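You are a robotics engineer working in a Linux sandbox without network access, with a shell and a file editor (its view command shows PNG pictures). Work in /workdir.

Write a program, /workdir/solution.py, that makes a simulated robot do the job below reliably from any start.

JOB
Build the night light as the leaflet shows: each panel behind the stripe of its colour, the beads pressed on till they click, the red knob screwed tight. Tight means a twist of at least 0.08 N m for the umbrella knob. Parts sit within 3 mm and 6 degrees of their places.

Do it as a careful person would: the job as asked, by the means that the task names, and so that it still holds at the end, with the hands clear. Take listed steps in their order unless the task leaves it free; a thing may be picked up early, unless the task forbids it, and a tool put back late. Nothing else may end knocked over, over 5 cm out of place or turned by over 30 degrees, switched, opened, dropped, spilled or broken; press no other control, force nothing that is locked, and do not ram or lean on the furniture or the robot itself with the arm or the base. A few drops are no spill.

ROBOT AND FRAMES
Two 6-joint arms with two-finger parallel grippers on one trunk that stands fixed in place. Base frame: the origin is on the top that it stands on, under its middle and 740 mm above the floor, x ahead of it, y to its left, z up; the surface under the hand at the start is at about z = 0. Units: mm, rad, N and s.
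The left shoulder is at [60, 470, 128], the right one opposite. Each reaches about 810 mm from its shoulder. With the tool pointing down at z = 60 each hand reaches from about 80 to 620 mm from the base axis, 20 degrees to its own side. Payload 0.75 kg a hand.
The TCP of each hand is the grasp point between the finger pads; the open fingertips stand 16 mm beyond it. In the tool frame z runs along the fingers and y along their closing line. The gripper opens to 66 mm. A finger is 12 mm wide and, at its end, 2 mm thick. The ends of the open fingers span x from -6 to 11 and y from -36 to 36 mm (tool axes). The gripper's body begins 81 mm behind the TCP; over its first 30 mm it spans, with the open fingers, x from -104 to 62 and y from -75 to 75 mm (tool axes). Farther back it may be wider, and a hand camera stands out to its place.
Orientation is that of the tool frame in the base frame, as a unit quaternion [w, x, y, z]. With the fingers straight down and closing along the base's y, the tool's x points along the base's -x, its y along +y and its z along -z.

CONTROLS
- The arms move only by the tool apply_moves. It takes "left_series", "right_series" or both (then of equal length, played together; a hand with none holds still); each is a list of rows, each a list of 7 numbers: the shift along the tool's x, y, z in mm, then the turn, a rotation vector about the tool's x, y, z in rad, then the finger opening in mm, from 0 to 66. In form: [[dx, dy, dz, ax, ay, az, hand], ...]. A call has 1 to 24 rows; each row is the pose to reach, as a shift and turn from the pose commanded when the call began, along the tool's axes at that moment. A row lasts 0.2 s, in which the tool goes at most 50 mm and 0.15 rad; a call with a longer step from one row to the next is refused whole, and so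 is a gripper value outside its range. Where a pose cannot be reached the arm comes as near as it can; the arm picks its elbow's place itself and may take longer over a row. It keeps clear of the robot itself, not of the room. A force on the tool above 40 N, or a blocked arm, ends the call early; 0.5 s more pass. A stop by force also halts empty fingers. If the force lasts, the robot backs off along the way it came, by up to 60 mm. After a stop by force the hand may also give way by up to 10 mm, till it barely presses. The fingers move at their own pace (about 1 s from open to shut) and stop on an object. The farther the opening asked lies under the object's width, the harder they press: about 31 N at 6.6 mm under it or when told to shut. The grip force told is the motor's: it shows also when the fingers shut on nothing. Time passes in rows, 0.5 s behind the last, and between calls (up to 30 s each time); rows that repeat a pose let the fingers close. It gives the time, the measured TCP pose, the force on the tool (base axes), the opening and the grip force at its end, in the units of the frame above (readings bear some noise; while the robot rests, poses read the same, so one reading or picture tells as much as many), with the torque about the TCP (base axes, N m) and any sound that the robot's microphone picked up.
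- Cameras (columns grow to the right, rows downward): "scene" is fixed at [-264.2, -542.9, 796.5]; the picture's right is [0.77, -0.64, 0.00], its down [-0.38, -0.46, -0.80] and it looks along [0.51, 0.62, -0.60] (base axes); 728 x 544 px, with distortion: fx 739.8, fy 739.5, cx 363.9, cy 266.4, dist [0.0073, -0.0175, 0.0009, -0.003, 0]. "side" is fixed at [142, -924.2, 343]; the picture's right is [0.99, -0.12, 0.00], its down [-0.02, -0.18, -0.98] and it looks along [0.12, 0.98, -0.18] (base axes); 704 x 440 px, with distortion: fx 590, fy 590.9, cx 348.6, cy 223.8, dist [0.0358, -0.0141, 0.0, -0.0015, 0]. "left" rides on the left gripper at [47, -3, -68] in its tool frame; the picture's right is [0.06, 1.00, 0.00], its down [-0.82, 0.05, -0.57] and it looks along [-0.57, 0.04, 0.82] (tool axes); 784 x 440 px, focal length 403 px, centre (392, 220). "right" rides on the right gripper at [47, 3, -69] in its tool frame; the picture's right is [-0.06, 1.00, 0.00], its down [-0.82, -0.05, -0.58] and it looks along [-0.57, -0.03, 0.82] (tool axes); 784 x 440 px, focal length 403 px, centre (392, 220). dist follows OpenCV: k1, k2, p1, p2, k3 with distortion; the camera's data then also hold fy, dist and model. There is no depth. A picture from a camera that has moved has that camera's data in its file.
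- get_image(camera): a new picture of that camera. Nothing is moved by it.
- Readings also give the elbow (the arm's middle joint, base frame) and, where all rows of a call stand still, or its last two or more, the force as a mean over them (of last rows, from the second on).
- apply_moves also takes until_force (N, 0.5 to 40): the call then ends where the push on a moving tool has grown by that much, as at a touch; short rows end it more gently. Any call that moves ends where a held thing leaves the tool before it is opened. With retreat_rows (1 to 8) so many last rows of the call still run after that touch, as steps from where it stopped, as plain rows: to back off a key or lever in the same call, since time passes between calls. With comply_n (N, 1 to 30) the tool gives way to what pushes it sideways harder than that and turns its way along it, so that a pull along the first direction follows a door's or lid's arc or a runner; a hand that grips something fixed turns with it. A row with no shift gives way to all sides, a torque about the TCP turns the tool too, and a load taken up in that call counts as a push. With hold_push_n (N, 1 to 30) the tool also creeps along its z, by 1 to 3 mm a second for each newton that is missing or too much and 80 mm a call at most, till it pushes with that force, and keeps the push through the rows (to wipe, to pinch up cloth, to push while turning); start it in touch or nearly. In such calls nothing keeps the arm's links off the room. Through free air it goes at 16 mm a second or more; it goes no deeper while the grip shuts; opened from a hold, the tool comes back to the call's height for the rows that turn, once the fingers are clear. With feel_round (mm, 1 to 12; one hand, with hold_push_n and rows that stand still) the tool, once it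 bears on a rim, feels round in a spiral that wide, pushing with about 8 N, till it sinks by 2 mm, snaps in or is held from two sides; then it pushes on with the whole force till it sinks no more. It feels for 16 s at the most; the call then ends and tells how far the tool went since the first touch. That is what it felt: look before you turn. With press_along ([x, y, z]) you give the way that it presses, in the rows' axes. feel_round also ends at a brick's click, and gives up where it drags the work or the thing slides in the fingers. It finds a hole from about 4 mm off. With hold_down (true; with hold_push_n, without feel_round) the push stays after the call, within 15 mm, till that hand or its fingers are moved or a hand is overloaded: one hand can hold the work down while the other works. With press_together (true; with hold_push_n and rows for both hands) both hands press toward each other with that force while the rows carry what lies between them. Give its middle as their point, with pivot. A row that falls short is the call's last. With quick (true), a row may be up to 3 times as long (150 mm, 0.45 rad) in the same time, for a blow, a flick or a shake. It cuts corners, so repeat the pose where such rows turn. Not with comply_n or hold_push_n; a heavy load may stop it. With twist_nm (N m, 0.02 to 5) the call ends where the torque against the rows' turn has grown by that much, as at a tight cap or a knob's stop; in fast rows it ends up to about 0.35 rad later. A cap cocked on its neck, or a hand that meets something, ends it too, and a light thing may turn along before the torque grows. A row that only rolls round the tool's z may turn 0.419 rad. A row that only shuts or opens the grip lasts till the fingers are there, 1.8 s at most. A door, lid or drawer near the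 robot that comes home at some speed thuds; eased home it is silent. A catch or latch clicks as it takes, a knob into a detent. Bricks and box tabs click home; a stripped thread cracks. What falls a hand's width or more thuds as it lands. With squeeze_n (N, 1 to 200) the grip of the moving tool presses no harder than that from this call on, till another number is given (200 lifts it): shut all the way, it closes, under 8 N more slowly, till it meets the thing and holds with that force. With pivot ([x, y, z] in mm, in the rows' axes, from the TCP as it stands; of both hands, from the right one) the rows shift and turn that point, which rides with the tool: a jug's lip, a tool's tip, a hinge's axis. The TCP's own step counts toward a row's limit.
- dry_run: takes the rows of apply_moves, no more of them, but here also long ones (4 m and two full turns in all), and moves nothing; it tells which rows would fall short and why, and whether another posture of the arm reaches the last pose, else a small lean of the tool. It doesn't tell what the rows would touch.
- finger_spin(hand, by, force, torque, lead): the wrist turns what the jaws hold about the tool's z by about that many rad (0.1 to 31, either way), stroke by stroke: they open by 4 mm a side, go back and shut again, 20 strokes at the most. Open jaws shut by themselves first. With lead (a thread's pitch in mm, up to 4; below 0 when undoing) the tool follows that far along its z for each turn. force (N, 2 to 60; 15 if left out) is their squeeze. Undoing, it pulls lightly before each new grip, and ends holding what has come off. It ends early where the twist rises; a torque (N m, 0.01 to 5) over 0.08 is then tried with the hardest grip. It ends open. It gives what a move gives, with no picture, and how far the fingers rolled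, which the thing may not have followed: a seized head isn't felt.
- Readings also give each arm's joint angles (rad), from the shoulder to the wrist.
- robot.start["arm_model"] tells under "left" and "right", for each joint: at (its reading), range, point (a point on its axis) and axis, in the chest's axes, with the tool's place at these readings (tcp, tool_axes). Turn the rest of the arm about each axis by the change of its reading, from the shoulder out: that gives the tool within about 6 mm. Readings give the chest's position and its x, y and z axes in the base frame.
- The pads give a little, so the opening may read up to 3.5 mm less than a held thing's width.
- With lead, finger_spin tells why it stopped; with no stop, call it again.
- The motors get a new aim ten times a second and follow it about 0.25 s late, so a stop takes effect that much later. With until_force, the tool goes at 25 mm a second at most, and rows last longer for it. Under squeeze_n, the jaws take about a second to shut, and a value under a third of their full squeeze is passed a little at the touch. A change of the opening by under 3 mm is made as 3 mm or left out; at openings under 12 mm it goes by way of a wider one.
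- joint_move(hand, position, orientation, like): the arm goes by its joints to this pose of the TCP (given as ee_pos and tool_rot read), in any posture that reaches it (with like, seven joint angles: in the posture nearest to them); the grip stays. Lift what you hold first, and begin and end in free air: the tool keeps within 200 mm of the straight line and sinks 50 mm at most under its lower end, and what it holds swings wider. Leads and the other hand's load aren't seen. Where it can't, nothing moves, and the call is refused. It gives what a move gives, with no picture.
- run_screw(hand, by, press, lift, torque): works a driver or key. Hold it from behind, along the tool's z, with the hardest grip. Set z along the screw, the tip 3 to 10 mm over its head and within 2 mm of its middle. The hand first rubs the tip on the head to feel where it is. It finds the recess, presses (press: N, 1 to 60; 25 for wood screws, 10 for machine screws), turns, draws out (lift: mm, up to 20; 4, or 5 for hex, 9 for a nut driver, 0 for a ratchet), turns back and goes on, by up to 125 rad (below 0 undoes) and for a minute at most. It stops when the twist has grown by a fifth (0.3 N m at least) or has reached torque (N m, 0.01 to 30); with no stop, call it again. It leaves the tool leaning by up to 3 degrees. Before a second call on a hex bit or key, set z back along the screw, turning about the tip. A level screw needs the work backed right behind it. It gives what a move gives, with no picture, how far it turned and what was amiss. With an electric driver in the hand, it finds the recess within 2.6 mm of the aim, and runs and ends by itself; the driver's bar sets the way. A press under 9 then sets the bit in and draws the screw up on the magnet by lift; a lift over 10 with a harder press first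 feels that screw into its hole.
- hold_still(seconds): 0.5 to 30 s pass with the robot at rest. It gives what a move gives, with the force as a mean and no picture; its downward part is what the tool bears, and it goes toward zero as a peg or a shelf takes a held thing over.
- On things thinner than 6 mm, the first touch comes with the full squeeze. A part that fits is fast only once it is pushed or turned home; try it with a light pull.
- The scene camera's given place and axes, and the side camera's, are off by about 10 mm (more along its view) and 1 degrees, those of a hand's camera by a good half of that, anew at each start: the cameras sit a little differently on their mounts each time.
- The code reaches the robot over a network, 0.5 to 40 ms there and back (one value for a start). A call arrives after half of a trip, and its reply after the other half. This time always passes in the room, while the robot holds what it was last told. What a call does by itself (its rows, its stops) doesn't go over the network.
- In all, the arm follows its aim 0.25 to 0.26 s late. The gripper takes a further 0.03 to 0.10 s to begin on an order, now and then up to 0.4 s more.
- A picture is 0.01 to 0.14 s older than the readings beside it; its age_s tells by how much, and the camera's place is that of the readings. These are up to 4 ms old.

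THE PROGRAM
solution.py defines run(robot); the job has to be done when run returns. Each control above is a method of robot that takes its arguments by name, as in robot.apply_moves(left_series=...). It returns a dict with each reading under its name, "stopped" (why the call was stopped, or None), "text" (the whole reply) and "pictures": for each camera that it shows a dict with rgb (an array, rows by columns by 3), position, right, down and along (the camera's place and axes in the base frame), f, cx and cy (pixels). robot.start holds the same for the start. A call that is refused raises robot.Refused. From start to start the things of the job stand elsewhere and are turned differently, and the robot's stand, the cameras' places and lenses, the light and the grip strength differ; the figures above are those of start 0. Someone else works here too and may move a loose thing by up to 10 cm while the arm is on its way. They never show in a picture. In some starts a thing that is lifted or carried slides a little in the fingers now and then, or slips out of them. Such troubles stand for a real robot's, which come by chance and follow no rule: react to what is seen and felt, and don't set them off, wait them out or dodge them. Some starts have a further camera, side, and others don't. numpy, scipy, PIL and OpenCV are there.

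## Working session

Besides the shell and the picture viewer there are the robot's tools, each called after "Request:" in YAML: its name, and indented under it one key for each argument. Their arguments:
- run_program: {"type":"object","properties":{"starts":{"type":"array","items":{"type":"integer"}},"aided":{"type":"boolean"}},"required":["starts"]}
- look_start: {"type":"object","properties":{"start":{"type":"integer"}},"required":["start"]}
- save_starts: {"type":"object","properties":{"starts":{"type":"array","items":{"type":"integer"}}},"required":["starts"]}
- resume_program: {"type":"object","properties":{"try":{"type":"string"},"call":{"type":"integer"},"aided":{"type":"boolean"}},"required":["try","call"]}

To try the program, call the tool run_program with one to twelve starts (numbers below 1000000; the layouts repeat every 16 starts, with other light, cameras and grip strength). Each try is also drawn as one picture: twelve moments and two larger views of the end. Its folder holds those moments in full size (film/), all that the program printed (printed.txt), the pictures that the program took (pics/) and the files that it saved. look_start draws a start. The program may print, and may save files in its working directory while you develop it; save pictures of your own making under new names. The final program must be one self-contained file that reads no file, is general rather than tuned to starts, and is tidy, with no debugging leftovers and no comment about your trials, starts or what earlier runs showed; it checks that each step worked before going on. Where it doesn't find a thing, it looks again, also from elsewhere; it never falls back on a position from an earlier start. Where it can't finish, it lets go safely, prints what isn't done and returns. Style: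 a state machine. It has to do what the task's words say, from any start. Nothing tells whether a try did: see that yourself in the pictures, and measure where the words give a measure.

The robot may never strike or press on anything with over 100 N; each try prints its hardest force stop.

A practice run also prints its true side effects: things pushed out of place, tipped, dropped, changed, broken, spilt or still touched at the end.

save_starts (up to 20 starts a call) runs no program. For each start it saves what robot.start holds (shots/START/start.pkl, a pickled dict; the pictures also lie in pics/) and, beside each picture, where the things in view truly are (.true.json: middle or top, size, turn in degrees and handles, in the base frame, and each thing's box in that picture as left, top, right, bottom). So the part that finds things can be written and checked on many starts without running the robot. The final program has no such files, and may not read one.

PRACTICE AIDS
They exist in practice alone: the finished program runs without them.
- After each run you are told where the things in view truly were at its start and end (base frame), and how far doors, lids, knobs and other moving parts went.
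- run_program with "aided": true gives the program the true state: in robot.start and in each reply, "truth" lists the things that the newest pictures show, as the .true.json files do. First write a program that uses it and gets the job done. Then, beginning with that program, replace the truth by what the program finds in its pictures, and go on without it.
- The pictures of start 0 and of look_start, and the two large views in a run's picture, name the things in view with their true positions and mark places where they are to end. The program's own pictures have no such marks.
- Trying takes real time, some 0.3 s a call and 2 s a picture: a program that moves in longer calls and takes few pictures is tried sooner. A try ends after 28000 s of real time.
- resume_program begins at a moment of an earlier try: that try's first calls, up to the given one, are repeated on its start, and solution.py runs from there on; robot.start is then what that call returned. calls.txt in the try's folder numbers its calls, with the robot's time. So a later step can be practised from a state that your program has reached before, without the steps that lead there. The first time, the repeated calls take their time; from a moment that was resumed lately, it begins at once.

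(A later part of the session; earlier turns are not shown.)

```bash
cd /workdir; cat src/30_vision.py src/35_colour.py; cat src/25_parts.py
```

```text
# ------------------------------------------------------------------ vision

def camera_pose(picture):
    axes = np.array([picture['right'], picture['down'], picture['along']], float).T
    u, _, v = np.linalg.svd(axes)
    return pose(picture['position'], u @ v)


class View:
    """A picture, where it was taken from, and the bodies of the hand that were in front."""

    def __init__(self, picture, camera=None, hand=None, blockers=()):
        self.image = cv2.GaussianBlur(np.asarray(picture['rgb'], np.float32), (0, 0), 0.6)
        self.size = np.array(self.image.shape[1::-1])
        self.focal = picture['f']
        self.centre = np.array([picture['cx'], picture['cy']]) - 0.5
        self.told = camera_pose(picture)
        self.camera = self.told if camera is None else camera
        self.hand, self.blockers = hand, list(blockers)
        self.usable = np.ones(self.image.shape[:2], bool)

    def seen_from(self, frame):
        """The same picture with its poses given in another frame."""
        view, back = copy.copy(self), inv(frame)
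        view.camera, view.hand = back @ self.camera, back @ self.hand
        view.blockers = [Body(shape, back @ place) for shape, place in self.blockers]
        return view

    def pixels(self, local):
        return local[..., :2] / np.maximum(local[..., 2:], 1e-3) * self.focal + self.centre

    def project(self, points):
        return self.pixels(carry(inv(self.camera), points))

    def on_level(self, pixels, z):
        """Where the rays through these pixels meet the level z."""
        flat = (np.asarray(pixels, float) - self.centre) / self.focal
        rays = np.concatenate([flat, np.ones_like(flat[..., :1])], -1) @ self.camera[:3, :3].T
        return self.camera[:3, 3] + rays * (z - self.camera[2, 3]) / rays[..., 2:]

    def inside(self, pixels, margin=3):
        return ((pixels > margin) & (pixels < self.size - 1 - margin)).all(-1)

    def sees(self, points, others=()):
        """Which points are in the picture and not behind the hand or the other bodies."""
        pixels = self.project(points)
        seen = self.inside(pixels)
        seen[seen] = self.usable[tuple(pixels[seen].round().astype(int).T[::-1])]
        for shape, frame in [*self.blockers, *others]:
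            back = inv(frame)
            seen[seen] = ~shape.hides(carry(back, self.camera[:3, 3]), carry(back, points[seen]), 0.6)
        return seen

    @staticmethod
    def sample(image, pixels, how=cv2.INTER_LINEAR):
        pixels = np.asarray(pixels, np.float32)
        return cv2.remap(image, pixels[..., 0], pixels[..., 1], how, borderMode=cv2.BORDER_REPLICATE)

    def colours(self):
        """Masks of the parts' colours, and as 'clear' of what the hand does not hide."""
        width, height = self.size
        flat = (grid(np.arange(2, height, 4), np.arange(2, width, 4))[:, ::-1] - self.centre) / self.focal
        clear = self.sees(carry(self.camera, np.c_[flat, np.ones(len(flat))] * 300))
        clear = cv2.resize(clear.reshape(height // 4, -1).astype(np.uint8), (width, height))
        masks = {**colour_masks(self), 'clear': 1}
        return {name: (mask * clear).astype(np.uint8) * 255 for name, mask in masks.items()}


Edges = collections.namedtuple('Edges', 'points normals tones')
Fit = collections.namedtuple('Fit', 'pose share count information')


def visible_edges(view, shape, frame, others=()):
    """The edge samples that should show, with their normals in the picture, pointing in."""
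    to_camera = inv(view.camera) @ frame
    eye = inv(to_camera)[:3, 3]
    rows = shape.edges
    sight = unit(eye - rows[:, :3])
    one, two = (sight * rows[:, 6:9]).sum(1), (sight * rows[:, 9:12]).sum(1)
    outline = (one > 0) != (two > 0)
    wanted = outline | ((np.minimum(one, two) > 0.08) & (rows[:, 18] != Shape.SMOOTH))
    wanted &= norm(np.cross(sight, rows[:, 3:6])) > 0.15
    rows, outline = rows[wanted], outline[wanted]
    shown = view.sees(carry(frame, rows[:, :3]), others) & ~shape.hides(eye, rows[:, :3], -0.03)
    rows, outline = rows[shown], outline[shown]
    pixels = view.pixels(carry(to_camera, rows[:, :3]))
    along = unit(view.pixels(carry(to_camera, rows[:, :3] + 0.1 * rows[:, 3:6])) - pixels)
    outward = view.pixels(carry(to_camera, rows[:, :3] + 0.1 * rows[:, 12:15])) - pixels
    normals = along[:, ::-1] * [-1, 1]
    normals[(normals * outward).sum(1) > 0] *= -1
    toned = outline | (rows[:, 18] == Shape.MARK)
    return Edges(rows[:, :3], normals, rows[:, 15:18] * toned[:, None])


def contrast(outer, inner, tones):
    """How strong each edge is for its brightness; zero where the colour changes the wrong way."""
    change = np.log((np.maximum(inner, 0) + 20) / (np.maximum(outer, 0) + 20))
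    return norm(change) * ((change * tones).sum(-1) >= 0.15 * norm(change) * norm(tones))


def match_edges(view, edges, to_camera, reach):
    """For each sample the place of the best edge within reach pixels, and whether one is."""
    pixels = view.pixels(carry(to_camera, edges.points))
    steps = span(reach + 1.5, 0.5)
    line = pixels[:, None] + steps[:, None] * edges.normals[:, None]
    along = (edges.normals[:, ::-1] * [-1, 1])[:, None]
    colours = sum(view.sample(view.image, line + k * along, cv2.INTER_CUBIC) for k in (-1, 0, 1)) / 3
    strength = norm(colours[:, 4:] - colours[:, :-4])
    before, peak, after = strength[:, :-2], strength[:, 1:-1], strength[:, 2:]
    steps = steps[3:-3]
    clear = contrast(colours[:, 1:-5], colours[:, 5:-1], edges.tones[:, None])
    clear *= (peak >= after) & (peak > before) & (peak > 5) & (clear > 0.05)
    worth = np.sqrt(clear) * np.exp(-0.75 * (steps / reach) ** 2)
    best = np.arange(len(worth)), worth.argmax(1)
    bend = before[best] - 2 * peak[best] + after[best] - 1e-9
    offset = steps[best[1]] + 0.5 * np.clip(0.5 * (before[best] - after[best]) / bend, -1, 1)
    return pixels + offset[:, None] * edges.normals, worth[best] > 0


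def misfit(view, to_camera, points, normals, targets):
    """The samples' distances from their edges, and how a twist of the thing changes them."""
    local = carry(to_camera, points)
    errors = ((targets - view.pixels(local)) * normals).sum(1)
    slope = np.c_[normals, -(normals * local[:, :2]).sum(1) / local[:, 2]] * view.focal / local[:, 2:]
    slope = slope @ to_camera[:3, :3]
    return errors, np.c_[slope, np.cross(points, slope)]


def fit(views, shape, start, spread, others=(), reaches=(4, 2.5, 1.5, 1.5), about=None):
    """Move a shape from start till its edges lie on those of the pictures.

    spread says how far it may be off (mm, rad) along and about the axes of the frame about,
    which are its own unless given.
    """
    scale = (np.eye(6) if about is None else adjoint(inv(about) @ start)) / np.maximum(spread, 1e-4)[:, None]
    stiffness = scale.T @ scale
    frame = start
    for reach in reaches:
        found, count = [], 0
        for view in views:
            edges = visible_edges(view, shape, frame, others)
            count += len(edges.points)
            if len(edges.points):
                targets, hit = match_edges(view, edges, inv(view.camera) @ frame, reach)
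                found.append((view, edges.points[hit], edges.normals[hit], targets[hit]))
        if not found:
            return Fit(start, 0.0, 0, stiffness)
        for _ in range(3):
            parts = [misfit(view, inv(view.camera) @ frame, *rest) for view, *rest in found]
            errors, slopes = (np.concatenate(column) for column in zip(*parts))
            weights = 1.5 / (1 + (errors / max(0.7, reach / 2)) ** 2) ** 2
            information = slopes.T @ (slopes * weights[:, None]) + stiffness
            pull = slopes.T @ (weights * errors) - stiffness @ untwist(inv(start) @ frame)
            frame = frame @ twist(np.linalg.solve(information, pull))
    return Fit(frame, (np.abs(errors) < 0.8).sum() / count, count, information)


def search(views, shape, start, twists, blur, others=(), about=None, faint=0.25):
    """Of the poses that the twists lead to, the one whose edges the pictures bear out best."""
    about = start if about is None else about
    turns = Rotation.from_rotvec(twists[:, 3:]).as_matrix()
    worth, shown = np.zeros(len(twists)), np.full(len(twists), 10.0)
    for view in views:
        edges = visible_edges(view, shape, start, others)
        some = slice(None, None, len(edges.points) // 250 + 1)
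        points, normals, tones = (column[some] for column in edges)
        if not len(points):
            continue
        soft = np.log(cv2.GaussianBlur(view.image, (0, 0), blur) + 20)
        to_camera, points = inv(view.camera) @ about, carry(inv(about) @ start, points)
        for first in range(0, len(twists), 2000):
            lot = slice(first, first + 2000)
            moved = points @ turns[lot].transpose(0, 2, 1) + twists[lot, None, :3]
            pixels = view.pixels(carry(to_camera, moved)).astype(np.float32)
            step = (normals * blur).astype(np.float32)
            change = view.sample(soft, pixels + step) - view.sample(soft, pixels - step)
            strength = np.sqrt(np.einsum('ijk,ijk->ij', change, change))
            inside = view.inside(pixels)
            strength *= (np.einsum('ijk,jk->ij', change, tones) >= 0.15 * strength * norm(tones)) & inside
            worth[lot] += (strength / (strength + faint)).sum(1)
            shown[lot] += inside.sum(1)
    worth = worth / shown - 1e-6 * norm(twists)
    return about @ twist(twists[worth.argmax()]) @ inv(about) @ start


def twist_grid(**reaches):
    """Twists on a grid; x, y, z shift and rx, ry, rz turn, each given as (reach, step)."""
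    return grid(*[span(*reaches.get(name, (0, 1))) for name in ('x', 'y', 'z', 'rx', 'ry', 'rz')])


# ------------------------------------------------------------ finding things

# Each colour's hue and hue tolerance (degrees) and its range of saturation.
HUES = {'wood': (33, 11, 0.16, 0.68), 'timber': (31, 10, 0.33, 0.8), 'flame': (44, 12, 0.14, 0.6),
        'yellow': (50, 12, 0.58, 1), 'green': (108, 32, 0.33, 1), 'teal': (174, 16, 0.4, 1), 'blue': (218, 20, 0.42, 1),
        'pink': (335, 16, 0.2, 0.8), 'red': (0, 10, 0.48, 1), 'pale': (0, 181, -1, 0.14)}


def colour_masks(view):
    """Which pixels have which colour, judged against the grey of the table."""
    some = view.image[::6, ::6].reshape(-1, 3)
    plain = some[(some.max(1) > 60) & (np.ptp(some, axis=1) < 0.25 * some.max(1))]
    grey = np.median(plain, 0) if len(plain) > 50 else np.full(3, 150.0)
    hue, saturation, value = cv2.split(cv2.cvtColor((view.image / grey).astype(np.float32), cv2.COLOR_RGB2HSV))
    masks = {name: (np.abs(wrap(hue - centre, 360)) < width) & (low < saturation) & (saturation <= high)
             & (value > 0.14) for name, (centre, width, low, high) in HUES.items()}
    red, green, blue = cv2.split(view.image)
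    masks['wood'] &= value > 0.55
    masks['wood'] |= (red > 245) & (green > blue + 8) & (blue > 110)    # in bright light its hue is lost
    masks['timber'] &= value > 0.3
    masks['pale'] &= value > 0.85
    return masks


def mask_dark_fingers(view):
    """Before the camera's seat is known, the fingers are told by their colour."""
    dark = (view.image.max(2) < 55) & (np.ptp(view.image, axis=2) < 13)
    square = np.ones((9, 9), np.uint8)
    view.usable = cv2.dilate(cv2.morphologyEx(dark.astype(np.uint8), cv2.MORPH_OPEN, square), square) == 0
    view.blockers = []
    return view


def spot_plate(view):
    """A rough pose of the base from the colours of its stripes."""
    masks = colour_masks(view)
    spots = dict(zip(STRIPES, four_times(grid([53], span(24, 8), [0]))))
    spots['wood'] = np.vstack(four_times(grid([32], [-20, 0, 20], [0])))
    wood = np.argwhere(masks['wood'][::3, ::3])[:, ::-1] * 3
    places = np.unique((view.on_level(wood, PLATE_TOP) / 5).round(), axis=0) * 5
    places = places[norm(places - view.camera[:3, 3]) < 600]
    if not len(places):
        return np.eye(4)
    yaws = np.arange(48) * np.pi / 24
    worth = np.zeros((len(yaws), len(places)))
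    for name, points in spots.items():
        mask = cv2.GaussianBlur(cv2.dilate(masks[name].astype(np.float32), np.ones((7, 7))), (0, 0), 2)
        for row, yaw in zip(worth, yaws):
            row += view.sample(mask, view.project(places[:, None] + points @ rot(Z * yaw).T)).mean(1) / len(spots)
    turn, place = np.unravel_index(worth.argmax(), worth.shape)
    return upright((*places[place, :2], PLATE_TOP), yaws[turn])


def sight_plate(view, guess, reach):
    """Fit the base in one picture whose camera pose is only roughly known."""
    start = search([view], PLATE, guess, twist_grid(x=(reach, 1.5), y=(reach, 1.5)), 3)
    return fit([view], PLATE, start, np.r_[30, 30, 30, 0.1, 0.1, 0.1], reaches=(12, 8, 5, 3, 2, 1.5))


# ------------------------------------------------------------------- parts

WOOD = np.array([220, 175, 120.0])
DARKER, LIGHTER = (-1, -1, -1), (1, 1, 1)
STRIPES = {'blue': (60, 100, 200), 'green': (80, 165, 70), 'yellow': (228, 200, 60), 'pink': (235, 150, 185)}
PLATE_TOP, POCKET_DEPTH = 18.0, 12.0
CORNER = 42.0
POST_TOP, PIN_TOP = 90.0, 107.0
ROOF_THICKNESS, BOSS_TOP, STUD_TOP = 6.0, 21.0, 30.0


def make_plate():
    """The base; its frame is on the top face, with x toward the blue stripe."""
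    shape = Shape()
    for k, colour in enumerate(STRIPES.values()):
        turn = upright((0, 0, 0), k * QUARTER)
        shape.line(*carry(turn, [(60, -52, -0.9), (60, 52, -0.9)]), (Z, Z), turn[:3, 0], LIGHTER, Shape.MARK, 3)
        shape.mark(carry(turn, rectangle(49, -28, 57, 28, 0.15)), np.log(colour / WOOD), 2)
        shape.mark(carry(turn, rectangle(35.8, 35.8, 48.2, 48.2, -1)), DARKER, 2)
    return shape.mark(ring(20.65, 0, 48), DARKER)


def make_post():
    """Its frame is on the shoulder above the tenon."""
    shape = Shape()
    rib = np.vstack([box((2.43, 2.43, 0), (9.12, 9.12, 89.07)), rectangle(3.37, 3.37, 8.18, 8.18, POST_TOP)])
    for corners in four_times(rib):
        shape.solid(corners, crease=30 * DEG)
    shape.solid(box((-4.3, -4.3, 0), (4.3, 4.3, 89)))
    shape.solid(turned((3.05, 89), (3.05, 104), (1.4, PIN_TOP + 0.1), sides=20))
    return shape.solid(np.vstack([box((-6, -6, -11), (6, 6, 0)), rectangle(-5, -5, 5, 5, -12)])).done()


def make_panel():
    """Seen edge on, only its short edges tell how it hangs; so they count several times."""
    foot = rectangle(-33.45, -2.05, 33.45, 2.05, 0)
    shape = Shape().solid(np.vstack([box((-36.45, -2.05, 3), (36.45, 2.05, 89)), foot]))
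    shape.edges = np.repeat(shape.edges, np.where(np.abs(shape.edges[:, 4]) > 0.9, 5, 1), 0)
    return shape


def make_light():
    shape = Shape().solid(turned((17, 0), (19, 2), (19, 26.4), (17, 28.4)))
    return shape.solid(turned((5.5, 28.4), (6.4, 33), (3, 41)), tone=(0.6, 0.4, -1)).done()


def make_roof():
    shape = Shape().solid(np.vstack([ring(6.5, z, centre=corner) for corner in grid([-53.5, 53.5], [-53.5, 53.5])
                                     for z in (0, ROOF_THICKNESS)]))
    for corner in grid([-CORNER, CORNER], [-CORNER, CORNER]):
        shape.mark(ring(3.75, ROOF_THICKNESS, 16, corner), DARKER)
    shape.solid(turned((12, ROOF_THICKNESS), (12, BOSS_TOP - 1), (11, BOSS_TOP)))
    shape.solid(turned((2.9, BOSS_TOP), (2.9, 29), (1.8, STUD_TOP), sides=16), tone=(-1, 0, 1)).done()
    return shape.band(ring(12.05, ROOF_THICKNESS + 0.05), DARKER).band(ring(12, BOSS_TOP - 1.05), LIGHTER)


def make_bead():
    shape = Shape((-1, 0.2, 0.2)).solid(turned((7.95, 0), (7.95, 12.4), (7.63, 14), (4.1, 17.45)))
    return shape.mark(ring(4.1, 17.45, 16), (0, 0, 0))


def make_knob():
    """Its frame has the corners of the umbrella on its axes."""
    canopy = turned((23, 10), (22, 18), (16, 25), (6, 29), sides=8)
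    shape = Shape((1, -0.5, -0.5)).solid(canopy, crease=25 * DEG).solid(turned((10, 0), (10, 10)))
    return shape.solid(turned((1.6, 29), (1.6, 35), sides=12), tone=(0, 0, 0)).done()


PLATE = make_plate()


def block(half_x, half_y, low, high):
    return Shape().solid(box((-half_x, -half_y, low), (half_x, half_y, high)), False)


JIG = block(73, 73, -18, -9).solid(box((-60, -60, -9), (60, 60, -1.8)), False)
POST_RACK, PANEL_RACK = block(26, 26, -16, -0.7), block(49, 22, -3, 9)
TRUNK = Shape().solid(turned((55, 0), (55, 110)), False).solid(turned((32, 110), (32, 600)), False)
ARM_FOOT = Shape().solid(turned((105, 0), (105, 14)), False).solid(turned((65, 14), (65, 170)), False)


@dataclasses.dataclass(eq=False)
class Kind:
    """A kind of part, and how it is found, held and fitted."""

    name: str
    shape: Shape
    signs: list             # points at which it shows a colour, or must not show it
    width: float            # between the fingers
    pinch: tuple            # where the pads take it
    entry: float            # how far above its seat it first meets it
    leeway: float = 0.8     # how far off to the side it may then be
    perch: float = 0.0      # how far above its seat it stays till it is pressed or screwed home
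    level: float = 0.0      # the height of its seat over the base
    period: float = 0.0     # the turn after which it looks the same; 0 if it is round
    flats: tuple = ()       # the turns of the hand that put the pads on faces; any if empty
    tilt: float = 0.0       # how far the hand may lean in taking it
    rest: float = 0.0       # the height of its frame where it waits
    rack: Shape = None      # the piece of rack that it waits in

    @property
    def radius(self):
        return norm(self.shape.corners[:, :2]).max()

    @property
    def top(self):
        return self.shape.corners[:, 2].max()


POST = Kind('post', make_post(),
            [(np.vstack([ring(6, 88, 4), ring(4, 70, 4), [(0, 0, 98)]]), 'timber', True),
             (np.vstack([ring(5, 20, 4), ring(5, 45, 4)]), 'timber', True),
             (np.vstack([ring(20, 100, 8), ring(6, 122, 3)]), 'wood', False)],
            width=18, pinch=(0, 0, 50), entry=12, period=QUARTER, flats=np.arange(4) * QUARTER,
            rest=16, rack=POST_RACK)
PANELS = [Kind(f'{colour} panel', make_panel(),
               [(grid(span(30, 15), [0], [68, 76, 84]), colour, True), (grid([-43, 43], [0], [84]), colour, False),
                (grid(span(30, 30), [0], [99]), colour, False)],
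               width=4, pinch=(-16, 0, 70), entry=POST_TOP, period=np.pi, flats=(0, np.pi),
               rest=3, rack=PANEL_RACK) for colour in STRIPES]
LIGHT = Kind('light', make_light(), [(ring(2.5, 34, 4), 'flame', True), (ring(14, 27, 8), 'pale', True)],
             width=38, pinch=(0, 0, 21), entry=POCKET_DEPTH, leeway=1.3, level=-POCKET_DEPTH, tilt=20 * DEG)
ROOF = Kind('roof', make_roof(),
            [(np.vstack(four_times(grid([53], [-53, -25, 0, 25], [6]))), 'wood', True), (ring(25, 6, 8), 'wood', True),
             (np.vstack(four_times(grid([70], [-45, 0, 45], [0]))), 'wood', False)],
            width=24, pinch=(0, 0, 15), entry=PIN_TOP - POST_TOP, leeway=1.2,
            level=POST_TOP, period=QUARTER, tilt=50 * DEG)
BEAD = Kind('bead', make_bead(), [(ring(4, 9, 6), 'teal', True), (ring(19, 9, 8), 'teal', False)],
            width=16, pinch=(0, 0, 12), entry=PIN_TOP - POST_TOP - ROOF_THICKNESS, leeway=1.1, perch=1.3,
            level=POST_TOP + ROOF_THICKNESS, tilt=40 * DEG)
KNOB = Kind('knob', make_knob(), [(ring(16, 18, 8), 'red', True), (ring(34, 18, 8), 'red', False)],
            width=42.5, pinch=(-3.5, 0, 13), entry=STUD_TOP - BOSS_TOP, leeway=1.0, perch=6.0,
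            level=POST_TOP + BOSS_TOP, period=np.pi / 4, flats=(np.arange(8) + 0.5) * np.pi / 4, tilt=40 * DEG)

OPEN = 66.0
PADS = pose((3.5, 0, 9))
TIPS = pose((3.7, 0, 14.75))
CAMERA_PLACE = np.array([47.0, -3.0, -69.0])


def make_finger(side):
    """One finger in the tool's frame, with the jaws shut."""
    flip = np.array([1.0, side, 1.0])
    shape = Shape()
    shape.solid(flip * np.vstack([rectangle(-1.3, 0, 8.8, 1.7, 14.75), rectangle(-17.6, 4.4, 17.3, 21.5, -30)]), False)
    shape.solid(flip * np.vstack([rectangle(-17.6, 4.4, 17.3, 21.5, -30), rectangle(-26, 5, 20, 27, -37),
                                  rectangle(-31, 6, 29, 28, -49), rectangle(-27, 6, 30, 28, -81)]), False)
    for start, end, out in (((8.76, -0.07, 14.75), (-1.33, -0.07, 14.75), -Y),
                            ((8.58, 1.72, 14.75), (14.41, 14.98, -15), X + Y),
                            ((-1.33, -0.07, 14.75), (-17.57, 4.42, -30), -X - Y)):
        eye = unit(CAMERA_PLACE)
        shape.line(flip * start, flip * end, (eye, eye), unit(flip * out), DARKER, Shape.MARK, 1.5)
    return shape


FINGERS = {side: make_finger(side) for side in (-1, 1)}
PALM = np.vstack([grid(np.linspace(-104, 62, 30), span(75, 5), [-81]), grid(np.linspace(35, 70, 8), span(20, 5), [-55]),
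                  turned((45, -120), (45, -160), (45, -200), sides=24)])


def fingers_at(hand, gap):
    return [Body(shape, hand @ pose(Y * side * gap / 2)) for side, shape in FINGERS.items()]


def finger_outline(gap):
    """The edges of both fingers that the hand's camera sees."""
    shape = Shape()
    for finger, frame in fingers_at(np.eye(4), gap):
        shape.edges = np.vstack([shape.edges, finger.edges + np.r_[frame[:3, 3], np.zeros(16)]])
    return shape
```

```bash
cd /workdir; cat dev/S.py; cat dev/fake.py; cat dev/build.py; ls dev; ls runs | tail -40; sed -n 1,80p runs/048_start102402/trace.txt
```

```text
import sys; sys.path.insert(0,'/workdir/dev')
import build as _b
open('/tmp/_sol.py','w').write(_b.source())
exec(compile(_b.source(),'/tmp/_sol.py','exec'))
import pickle,glob,json,time
np.set_printoptions(precision=2,suppress=True,linewidth=200)
def qpose(r,side='left'):
    q=r[side+'_tool_rot']; return pose(r[side+'_ee_pos'],Rotation.from_quat([q[1],q[2],q[3],q[0]]).as_matrix())
def overlay(view,bodies,scale=2,crop=None,gamma=.8,others=()):
    im=(255*(np.clip(view.image,0,255)/255.)**gamma).astype('u1')
    x0=y0=0
    if crop is not None:
        x0,y0,x1,y1=[int(v) for v in crop]; p=600; im=cv2.copyMakeBorder(im,p,p,p,p,cv2.BORDER_CONSTANT)[max(y0+p,0):y1+p,max(x0+p,0):x1+p]
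    im=cv2.resize(im,None,fx=scale,fy=scale,interpolation=cv2.INTER_CUBIC)
    for sh,fr,*o in bodies:
        e=visible_edges(view,sh,fr,o[0] if o else others)
        if not len(e.points): continue
        tc=inv(view.camera)@fr; px=view.pixels(carry(tc,e.points)); t,hit=match_edges(view,e,tc,1.5); good=hit&(norm(t-px)<.8)
        for u,g in zip(px,good):
            c=((u-[x0,y0]+.5)*scale-.5); cv2.circle(im,(int(c[0]*16),int(c[1]*16)),16 if scale>2 else 12,(0,255,0) if g else (255,0,255),-1,cv2.LINE_AA,4)
    return im
def crop_at(view,p,half=60):
    u=view.project(np.asarray(p,float)); return (int(u[0])-half,int(u[1])-half,int(u[0])+half,int(u[1])+half)
def sheet(ims,cols,out='/workdir/v/a.png'):
    h=max(i.shape[0] for i in ims); w=max(i.shape[1] for i in ims)
    ims=[cv2.copyMakeBorder(i,0,h-i.shape[0],0,w-i.shape[1],cv2.BORDER_CONSTANT) for i in ims]
    while len(ims)%cols: ims.append(ims[0]*0)
    cv2.imwrite(out,np.vstack([np.hstack(ims[i:i+cols]) for i in range(0,len(ims),cols)])[...,::-1])
def unshave(d,gap=66):
    v=View(dict(rgb=d['rgb'],f=403.4,cx=392,cy=220,position=[0,0,0],right=X,down=Y,along=Z),d['camera'],d['hand'],fingers_at(d['hand'],d.get('gap',gap)))
    v.image=d['rgb'].astype('f4'); return v
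PAL=dict(dark=(40,40,40),wood=(200,150,90),yellow=(255,255,0),green=(0,200,0),teal=(0,255,255),blue=(0,0,255),pink=(255,100,220),red=(255,0,0),white=(255,255,255))
def maskpic(v):
    m=colour_masks(v); im=np.full(v.image.shape,120,'u1')
    for k in PAL: im[m[k]>.5]=PAL[k]
    return im
def rundir(d): return sorted(glob.glob(f'/workdir/runs/{d}*'))[0]
def load_rec(d):
    d=rundir(d); f=open(f'{d}/rec.pkl','rb'); R=[]
    while True:
        try: R.append(pickle.load(f))
        except EOFError: break
    G=[r for n,k,r in R if n=='get_image' and not isinstance(r,tuple)]
    F=sorted([x for x in glob.glob(d+'/pics/*.png') if '/000_' not in x],key=lambda x:int(x.split('/')[-1].split('_')[0]))
    if G and any(p['rgb'] is None for p in G[0]['pictures'].values()):
        for r,x in zip(G,F[-len(G):]):
            for p in r['pictures'].values(): p['file']=x
    return R
def pic_of(r):
    p=list(r['pictures'].values())[0]
    return p if p['rgb'] is not None else {**p,'rgb':cv2.imread(p['file'])[...,::-1].copy()}
KINDS={k.name:k for k in (POST,*PANELS,LIGHT,ROOF,BEAD,KNOB)}
SHARED=[PLATE, JIG, TRUNK, ARM_FOOT] + [x for k in (POST, *PANELS, LIGHT, ROOF, BEAD, KNOB) for x in (k, k.shape, k.rack) if x is not None]
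class Run:
    def __init__(s,d):
        s.R=load_rec(d); s.F=pickle.load(open(rundir(d)+'/fits.pkl','rb')); s.n0=int(open(rundir(d)+'/trace.txt').readline().split()[1])
    def fits(s,n): return [f for f in s.F if f['n']==n]
    def view(s,n):
        F=s.fits(n); p=pic_of(s.R[n-s.n0][2])
        if not F: return View(p)
        f=F[-1]; return View(p,f['camera'],f['hand'],fingers_at(f['hand'],f['gap']))
def shape_of(f): return PLATE if f['name'] in ('plate','other') else KINDS[f['name']].shape
def others_of(f): return [Body(SHARED[i],p) for i,p in f['others']]
def prose(r): return ' | '.join(l for l in r['text'].splitlines() if not l.startswith(('left_', 'right_', 'chest', 'time_s','left joints','right joints')))
class ReplayEnd(BaseException): pass
class Replay:
    class Refused(Exception): pass
    def __init__(s,d,stop=None): s.R=load_rec(d); s.start=s.R[0][2]; s.n=0; s.stop=stop
    def __getattr__(s,name):
        def call(**kw):
            s.n+=1
            if s.n>=len(s.R) or (s.stop and s.n>s.stop): raise ReplayEnd('end')
            n,k,r=s.R[s.n]
            if n!=name: raise ReplayEnd(f'diverged at {s.n}: {n} vs {name}')
            if isinstance(r,tuple): raise s.Refused(r[1])
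            if n=='get_image': r={**r,'pictures':{c:pic_of(r) for c in r['pictures']}}
            return r
        return call
from scipy.spatial import cKDTree
def parfit(make,p,groups,free=None,iters=4):
    """groups: list of [views,pose,spread,others]; fits shape params and poses"""
    p=dict(p); free=free or list(p)
    for it in range(iters):
        sh=make(**p); alts=[make(**{**p,k:p[k]+.05}) for k in free]; n=len(free); H=np.eye(n)*1.; g=np.zeros(n); tot=[]
        for G in groups:
            f=fit(G[0],sh,G[1],G[2],G[3],reaches=(4,2.5,2) if it<2 else (2,1.5)); G[1]=f.pose; A=[];r=[]
            for v in G[0]:
                e=visible_edges(v,sh,f.pose,G[3])
                if not len(e.points): continue
                tc=inv(v.camera)@f.pose; tg,hit=match_edges(v,e,tc,4 if it<2 else 2); P,N,tg=e.points[hit],e.normals[hit],tg[hit]
                if not len(P): continue
                err,Jp=misfit(v,tc,P,N,tg); D=sh.edges[cKDTree(sh.edges[:,:3]).query(P)[1],3:6]; cols=[]
                for a in alts:
                    key=lambda P,D:np.c_[P,3*np.abs(D)]
                    d=a.edges[cKDTree(key(a.edges[:,:3],a.edges[:,3:6])).query(key(P,D))[1],:3]-P; d-=D*(d*D).sum(1)[:,None]; d[norm(d)>.2]=0
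                    cols.append((Jp[:,:3]*d).sum(1)/.05)
                A.append(np.c_[np.array(cols).T,Jp]); r.append(err)
            A=np.vstack(A); r=np.concatenate(r); w=1/(1+(r/(1.5 if it<2 else .7))**2)**2; M=A.T@(A*w[:,None]); b=A.T@(w*r); Pi=np.linalg.inv(M[n:,n:]+np.diag(1/np.maximum(G[2],1e-6)**2))
            H+=M[:n,:n]-M[:n,n:]@Pi@M[n:,:n]; g+=b[:n]-M[:n,n:]@Pi@b[n:]; tot.append(round(f.share,2))
        x=np.linalg.solve(H,g)
        for k,d in zip(free,x): p[k]+=d
    sd=np.sqrt(np.diag(np.linalg.inv(H))); print({k:f'{p[k]:.2f}+-{s:.2f}' for k,s in zip(free,sd)},tot); return p
def truth(st):
    T={}
    for f in glob.glob(f'/workdir/shots/{st%16}/pics/*.true.json'):
        for t in json.load(open(f))['things']: T[(t['name'],tuple(t['centre']))]=t
    return list(T.values())
def load_state(run,name,robot=None):
    """the job as it was at a state of a run"""
    G=globals(); 
    if '_load' not in G:
        src=open('/workdir/dev/harness.py').read(); exec(src[src.index('_SHARED ='):src.index('_FITS = []')].replace('_pk.','pickle.'),G)
    f=sorted(glob.glob(rundir(run)+f'/states/{name}*.pkl'),key=__import__('os').path.getmtime)[0]
    return _load(open(f,'rb').read(),robot)[0]
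# fake.py RUN DEVRUN [until]: replay a final-build run from its pictures alone, with tracing into /tmp/fake
import sys,os,json,glob,pickle,shutil
sys.path.insert(0,'/workdir/dev')
RUN,DEV=sys.argv[1:3]; UNTIL=int(sys.argv[3]) if len(sys.argv)>3 else 9999
srcf=os.environ.get('SRC')
import build as _b
text=(open(srcf).read() if srcf else _b.source())+open('/workdir/dev/harness.py').read()
open('/tmp/_fake.py','w').write(text); exec(compile(text,'/tmp/_fake.py','exec'))
d=f'/workdir/runs/{RUN}'; out='/workdir/runs/f'+RUN; shutil.rmtree(out,ignore_errors=True); os.makedirs(out); os.chdir(out); os.symlink(d+'/pics','pics')
calls=[l.split() for l in open(d+'/calls.txt')]
gi=[int(c[0]) for c in calls if c[3]=='get_image']
js=dict(zip(gi,[p for p in sorted(glob.glob(d+'/pics/*_left.json')) if '/000_' not in p]))
start=pickle.load(open(f'/workdir/runs/{DEV}/rec.pkl','rb'))[2]
st=sorted(glob.glob(f'/workdir/runs/{DEV}/states/*_choose.pkl'),key=os.path.getmtime)[0]
MOUNT=_load(open(st,'rb').read(),None)[0].arm.calibration.told_mount
class End(BaseException): pass
class Fake:
    class Refused(Exception): pass
    def __init__(s): s.start=start; s.n=0; s.gap=66.; s.angles=np.array(start['left_joint angles']); s.job=None
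    def pic(s,n):
        p=json.load(open(js[n])); p={k:np.array(v) if isinstance(v,list) else v for k,v in p.items()}
        if isinstance(p.get('f'),type(None)): p['f']=p.get('fx')
        for k in ('f','cx','cy'): p.setdefault(k,start['pictures']['left'][k])
        return p
    def __getattr__(s,name):
        def call(**kw):
            s.n+=1
            if name=='get_image':
                nxt=min(n for n in gi if n>=s.n) if s.n<=gi[-1] else None
                if nxt is None or nxt>UNTIL: raise End
                if nxt!=s.n: note('SKIP',s.n,nxt)
                s.n=nxt; REC.n=nxt
                p=s.pic(s.n); p['rgb']=cv2.imread(js[s.n][:-4]+'png')[...,::-1].copy()
                return dict(stopped=None,text='',pictures={'left':p})
            if s.n in gi: note('EXTRA',s.n,name); s.n-=1; REC.n=s.n
            nxt=min(n for n in gi if n>s.n) if s.n<gi[-1] else gi[-1]
            arm=JOB[0].arm
            if 'right_series' in kw or kw.get('hand')=='right': return {**start,'text':''}
            tool=camera_pose(s.pic(nxt))@inv(MOUNT)
            seed=np.array(kw['like'])[JOINTS] if 'like' in kw else arm.angles
            b=np.arctan2(tool[1,3]-470,tool[0,3]-60); a=arm.chain.solve(tool,np.array([-b,.2,1.8,0,1.1,arm.polar(tool)[5]]))
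            if name=='apply_moves':
                o=kw['left_series'][-1][6]
                s.gap=o if o else (JOB[0].kind.width-1.1 if JOB[0].held is not None or sys._getframe(4).f_code.co_name in('take','screw') else 0.)
            return {**start,'text':'','stopped':None,'time_s':float(calls[s.n-1][1]),'left_ee_pos':tool[:3,3].tolist(),'left_tool_rot':np.roll(Rotation.from_matrix(tool[:3,:3]).as_quat(),1).tolist(),'left_joint angles':np.insert(a,2,0).tolist(),'left_finger_gap':s.gap,'pictures':{}}
        return call
JOB=[]; _init=Job.__init__
def init(s,robot):
    global REC
    REC=robot; JOB.append(s); _init(s,robot)
Job.__init__=init
Friction.learn=lambda *a:None
try: run(Fake())
except End: _pk.dump(_FITS,open('fits.pkl','wb'))
"""build.py            final build
build.py dev [stop=N] [resume=RUN:CALL] [files]"""
import glob,sys,os,base64
def source(): return ''.join(open(f).read() for f in sorted(glob.glob('/workdir/src/*.py')))
if __name__=='__main__':
    s=source()
    for a in sys.argv[1:]:
        if a=='dev': s+=open('/workdir/dev/harness.py').read()
        elif a.startswith('stop='): s+=f'\n_STOP=lambda job,name: len(LEAFLET)-len(job.todo)>={a[5:]}\n'
        elif a.startswith('resume='):
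            run,call=a[7:].split(':'); f=sorted(glob.glob(f'/workdir/runs/{run}*/states/{call}*.pkl' if '_' in call else f'/workdir/runs/{run}*/states/{call}_*.pkl'),key=os.path.getmtime)[0]; print(f)
            s+=f'\n_RESUME=({base64.b64encode(open(f,"rb").read())!r},{call.split("_")[0]})\n'
        else: s+='\n\n'+open(a).read()
    open('/workdir/solution.py','w').write(s)
    compile(s,'solution.py','exec'); print(len(s.splitlines()),'lines')
P.py
S.py
__pycache__
an1.py
an10.py
an2.py
an3.py
an4.py
an5.py
an6.py
an6b.py
an7.py
an8.py
an9.py
brief.sh
build.py
cal0.pkl
cal16.pkl
cal3.pkl
cal_dev.py
e1.py
e2.py
e3.py
e4.py
e5.py
e6.py
e7.py
ed.py
eng0.py
exp1.py
exp2.py
exp2b.py
exp3.py
exp4.py
exp5.py
fake.py
fshow.py
harness.py
k1.py
k2.py
k3.py
k4.py
k5.py
k6.py
k7.py
lib0.py
mock.py
mont.py
mounts.pkl
pm.py
prep.pkl
rep.py
seq.sh
seqs.py
sheet.py
show.py
slides.py
sum.sh
t1.py
t10.py
t11.py
t11b.py
t12.py
t13.py
t14.py
t15.py
t16.py
t17.py
t18.py
t19.py
t2.py
t20.py
t21.py
t22.py
t23.py
t24.py
t25.py
t26.py
t27.py
t28.py
t29.py
t3.py
t30.py
t31.py
t32.py
t33.py
t34.py
t35.py
t36.py
t37.py
t38.py
t39.py
t4.py
t40.py
t41.py
t42.py
t43.py
t44.py
t45.py
t46.py
t47.py
t48.py
t49.py
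t5.py
t50.py
t50r.py
t51.py
t52.py
t53.py
t54.py
t55.py
t56.py
t57.py
t58.py
t59.py
t6.py
t60.py
t61.py
t62.py
t63.py
t64.py
t65.py
t66.py
t67.py
t68.py
t69.py
t7.py
t70.py
t71.py
t8.py
t8b.py
t9.py
tour.py
tour2.py
tr.py
x1.py
042_start135
042_start136
042_start137
042_start138
042_start139
042_start140
042_start141
042_start142
042_start17926
042_start450012
043_start143
043_start144
043_start145
043_start146
043_start147
043_start148
043_start149
043_start150
043_start151
043_start152
043_start153
043_start154
044_start143
044_start153
045_start153
046_start153
047_start102402
047_start160003
047_start240004
047_start30016
047_start320005
047_start400006
047_start480007
047_start560008
047_start61441
047_start640009
047_start720010
047_start800011
048_start102402
f047_start102402
== 0 t=0 real=0 start light 0
  move#21 start x19 to [112.1 174.5 280. ] err [ 0.14  0.48 -0.5  -0.19 -0.17  0.12] F [ 1.1 -3.9  1.2] gap 66.0
  move#23 start x10 to [355.7 117.5 260. ] err [-0.78 -0.56  0.12  0.01  0.33  0.07] F [-5.5  6.5 -5.1] gap 66.0
  move#25 start x16 to [254.4  53.  240. ] err [ 0.09  1.05 -0.23  0.13 -0.24 -0.03] F [ 3.7 -8.2  3.2] gap 66.0
  move#27 start x12 to [254.4  53.  280. ] err [-0.49  0.07  0.18  0.23  0.3   0.04] F [-5.   8.5 -6.8] gap 66.0
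  move#29 start x16 to [220.6 125.5 280. ] err [-0.3   0.13  0.01  0.1   0.19 -0.22] F [ 2.3 -5.9  3.4] gap 66.0
  move#31 start x10 to [417.1 339.9 220. ] err [-0.81  0.42  0.19  0.08  0.19 -0.01] F [ 0.8 -0.4  2.8] gap 66.0
plate [294.61 239.    18.  ] 0.8251673860759352 [('light', [205.0, 114.0]), ('post', [267.0, 369.0]), ('post', [319.0, 369.0]), ('post', [215.0, 368.0]), ('post', [371.0, 370.0]), ('blue panel', [312.0, 464.0]), ('green panel', [229.0, 462.0]), ('yellow panel', [271.0, 464.0]), ('pink panel', [355.0, 465.0]), ('roof', [348.0, 18.0]), ('bead', [120.0, 345.0]), ('bead', [135.0, 261.0]), ('bead', [190.0, 268.0]), ('bead', [141.0, 199.0]), ('knob', [134.0, 42.0])]
== 32 t=49 real=59 choose light 0
== 32 t=49 real=61 approach light 0
  move#33 travel x16 to [204.2 110.8  63.8] err [ 1.21 -0.1   0.62 -0.05 -0.23 -0.38] F [-0.2 -0.7  2.6] gap 57.0
    fit#35 locate light v1 s0.86 n221 [ 0.34  0.29 -0.2   0.19 -0.11  0.  ]
    fit#35 locate light v1 s0.86 n221 [ 0.34  0.29 -0.2   0.19 -0.11  0.  ]
    fit#35 locate light v1 s0.85 n221 [ 0.34  0.29 -0.2   0.19 -0.11  0.  ]
== 35 t=74 real=71 take light 0
  move#36 take x3 to [204.4 111.   37.6] err [ 0.67 -0.49  0.56 -0.03  0.01 -0.13] F [-0.1 -0.7  2.9] gap 57.0
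    fit#37 refit light v1 s0.84 n218 [-0.04 -0.1  -0.58  0.29 -0.01  0.  ]
  move#38 take x3 to [204.3 110.9  30.4] err [ 0.67  0.34  0.4   0.06 -0.05 -0.01] F [-0.1  0.   3.3] gap 57.0
    fit#39 refit light v1 s0.83 n217 [-0.01 -0.04 -0.57  0.27 -0.06  0.  ]
    fit#41 locate_held light v1 s0.76 n192 [ 0.   -0.02 -0.02 -0.06  0.03 -0.12]
    fit#41 locate_held light v1 s0.77 n192 [ 0.   -0.04 -0.06 -0.07  0.09 -1.04]
    fit#41 locate_held light v1 s0.77 n191 [-0.07 -0.02  0.04 -0.04  0.39 -0.96]
    fit#41 locate_held light v1 s0.78 n191 [-0.16  0.02 -0.15 -0.   -0.5  -0.29]
    fit#41 locate_held light v1 s0.78 n191 [-0.16  0.02 -0.15 -0.   -0.5  -0.29]
    fit#41 locate_held light v1 s0.78 n191 [-0.16  0.02 -0.15 -0.   -0.5  -0.29]
  move#42 get_clear x2 to [205.2 111.8  52.2] err [-0.64  0.54 -0.9   0.29  0.16  0.06] F [ 0.1 -0.6 -4.8] gap 36.1
    fit#43 locate_held light v1 s0.77 n192 [ 0.01 -0.   -0.01  0.03  0.04 -0.12]
    fit#43 locate_held light v1 s0.75 n192 [ 0.   -0.02  0.01  0.04  0.11 -1.46]
    fit#43 locate_held light v1 s0.76 n191 [-0.14  0.03  0.23  0.09  0.57 -1.1 ]
    fit#43 locate_held light v1 s0.76 n191 [-0.17  0.03 -0.12  0.08 -0.5  -0.9 ]
    fit#43 locate_held light v1 s0.76 n191 [-0.17  0.03 -0.12  0.08 -0.5  -0.9 ]
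    fit#43 locate_held light v1 s0.76 n191 [-0.17  0.03 -0.12  0.08 -0.5  -0.9 ]
== 43 t=79 real=77 bring light 0
  move#44 travel x10 to [295.2 236.7  62.7] err [-1.25 -2.12  0.22 -0.06  0.18 -0.2 ] F [ 0.3 -1.1  3. ] gap 36.1 off [-1.34 -2.15 26.22]
    fit#46 locate_held light v1 s0.78 n192 [ 0.02 -0.01 -0.    0.05  0.05 -0.14]
    fit#46 locate_held light v1 s0.77 n192 [ 0.01 -0.03 -0.01  0.05  0.15 -1.35]
    fit#46 locate_held light v1 s0.79 n192 [-0.1   0.01  0.17  0.12  0.54 -1.3 ]
    fit#46 locate_held light v1 s0.79 n192 [-0.11  0.01  0.17  0.12 -0.02 -1.29]
    fit#46 locate_held light v1 s0.79 n192 [-0.11  0.01  0.17  0.12 -0.02 -1.29]
    fit#46 locate_held light v1 s0.79 n192 [-0.11  0.01  0.17  0.12 -0.02 -1.29]
    fit#46 within other v1 s0.86 n288 [ 0.43  0.39 -0.09  0.04  0.07 -0.03]
    fit#46 within other v1 s0.86 n288 [ 0.43  0.39 -0.09  0.04  0.07 -0.03]
== 46 t=84 real=82 line_up light 0
  move#47 line_up x2 to [295.6 237.   56.6] err [ 0.07 -0.29  0.65 -0.07  0.06 -0.07] F [ 0.8 -1.1  3.2] gap 36.1 off [ 0.04 -0.33 20.65]
  move#48 line_up x3 to [295.6 237.   51.1] err [ 0.03 -0.5   0.85 -0.09  0.07 -0.11] F [-0.5 -0.5  1.8] gap 36.1 off [-0.   -0.54 15.34]
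    fit#49 locate_held light v1 s0.83 n193 [ 0.01 -0.03 -0.02  0.02  0.05 -0.12]
    fit#49 locate_held light v1 s0.82 n192 [ 0.02 -0.05 -0.04  0.01  0.12 -1.  ]
    fit#49 locate_held light v1 s0.82 n192 [-0.04 -0.02  0.06  0.06  0.36 -0.98]
    fit#49 locate_held light v1 s0.82 n192 [-0.05 -0.02  0.07  0.06 -0.19 -0.96]
    fit#49 locate_held light v1 s0.82 n192 [-0.05 -0.02  0.07  0.06 -0.19 -0.96]
    fit#49 locate_held light v1 s0.82 n192 [-0.05 -0.02  0.07  0.06 -0.19 -0.96]
    fit#49 within other v1 s0.99 n300 [-0.08 -0.28 -0.31  0.03  0.08 -0.03]
== 49 t=86 real=84 insert light 0
  move#50 lower_to x2 to [295.6 236.7  44.4] err [-0.07 -0.13  0.98 -0.06  0.12 -0.  ] F [0.  0.3 2.2] gap 36.1 off [-0.14 -0.16  8.98]
    fit#51 locate_held light v1 s0.79 n193 [ 0.01  0.   -0.02  0.02  0.05 -0.13]
    fit#51 locate_held light v1 s0.79 n192 [ 0.02 -0.02 -0.03 -0.    0.12 -1.07]
    fit#51 locate_held light v1 s0.80 n192 [-0.04  0.    0.06  0.04  0.34 -1.01]
    fit#51 locate_held light v1 s0.80 n192 [-0.04  0.    0.06  0.04  0.34 -1.01]
    fit#51 locate_held light v1 s0.80 n192 [-0.04  0.    0.06  0.04  0.34 -1.01]
    fit#51 locate_held light v1 s0.80 n192 [-0.04  0.    0.06  0.04  0.34 -1.01]
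    fit#51 within other v1 s0.99 n250 [ 0.09 -0.03 -0.51  0.1   0.08  0.04]
  move#52 lower_to7 x1 to [295.7 236.7  44.2] err [-0.96  0.97 -2.46  0.12  0.27 -0.1 ] F [ 0.7 -1.   2.3] gap 36.1 off [-1.1   1.03  5.55]
    fit#53 locate_held light v1 s0.73 n141 [-0.02  0.03 -0.01 -0.11  0.01 -0.07]
    fit#53 locate_held light v1 s0.69 n140 [-0.01  0.01 -0.02 -0.12  0.04 -0.49]
    fit#53 locate_held light v1 s0.71 n140 [-0.07  0.04  0.06 -0.07  0.2  -0.54]
    fit#53 locate_held light v1 s0.71 n140 [-0.07  0.04  0.06 -0.07  0.2  -0.54]
    fit#53 locate_held light v1 s0.71 n140 [-0.07  0.04  0.06 -0.07  0.2  -0.54]
    fit#53 locate_held light v1 s0.71 n140 [-0.07  0.04  0.06 -0.07  0.2  -0.54]
    fit#53 within other v1 s1.00 n191 [-0.17  0.15 -0.77  0.03  0.02  0.01]
  move#54 lower_to x2 to [295.4 236.9  37.9] err [-0.13 -0.56 -0.23  0.1  -0.11  0.09] F [ 1.4 -0.3  2. ] gap 36.1 off [-0.07 -0.51  1.78]
    fit#55 locate_held light v1 s0.71 n139 [-0.01 -0.    0.   -0.02  0.01 -0.04]
    fit#55 locate_held light v1 s0.70 n138 [-0.   -0.01  0.01 -0.    0.03 -0.33]
    fit#55 locate_held light v1 s0.69 n138 [-0.01 -0.01  0.04  0.04  0.18 -0.38]
    fit#55 locate_held light v1 s0.69 n138 [-0.01 -0.01  0.04  0.04  0.18 -0.38]
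    fit#55 locate_held light v1 s0.69 n138 [-0.01 -0.01  0.04  0.04  0.18 -0.38]
    fit#55 locate_held light v1 s0.69 n138 [-0.01 -0.01  0.04  0.04  0.18 -0.38]
    fit#55 within other v1 s1.00 n188 [ 0.05 -0.13 -0.88 -0.   -0.02  0.03]
  move#56 lower_to x1 to [295.5 236.8  34.8] err [-0.03 -0.38  0.55 -0.03 -0.09  0.07] F [0.5 0.3 3. ] gap 36.1 off [ 0.01 -0.4  -0.45]
    fit#57 locate_held light v1 s0.73 n138 [-0.01 -0.01 -0.   -0.   -0.   -0.04]
    fit#57 locate_held light v1 s0.72 n138 [-0.   -0.02 -0.01  0.01  0.   -0.32]
```

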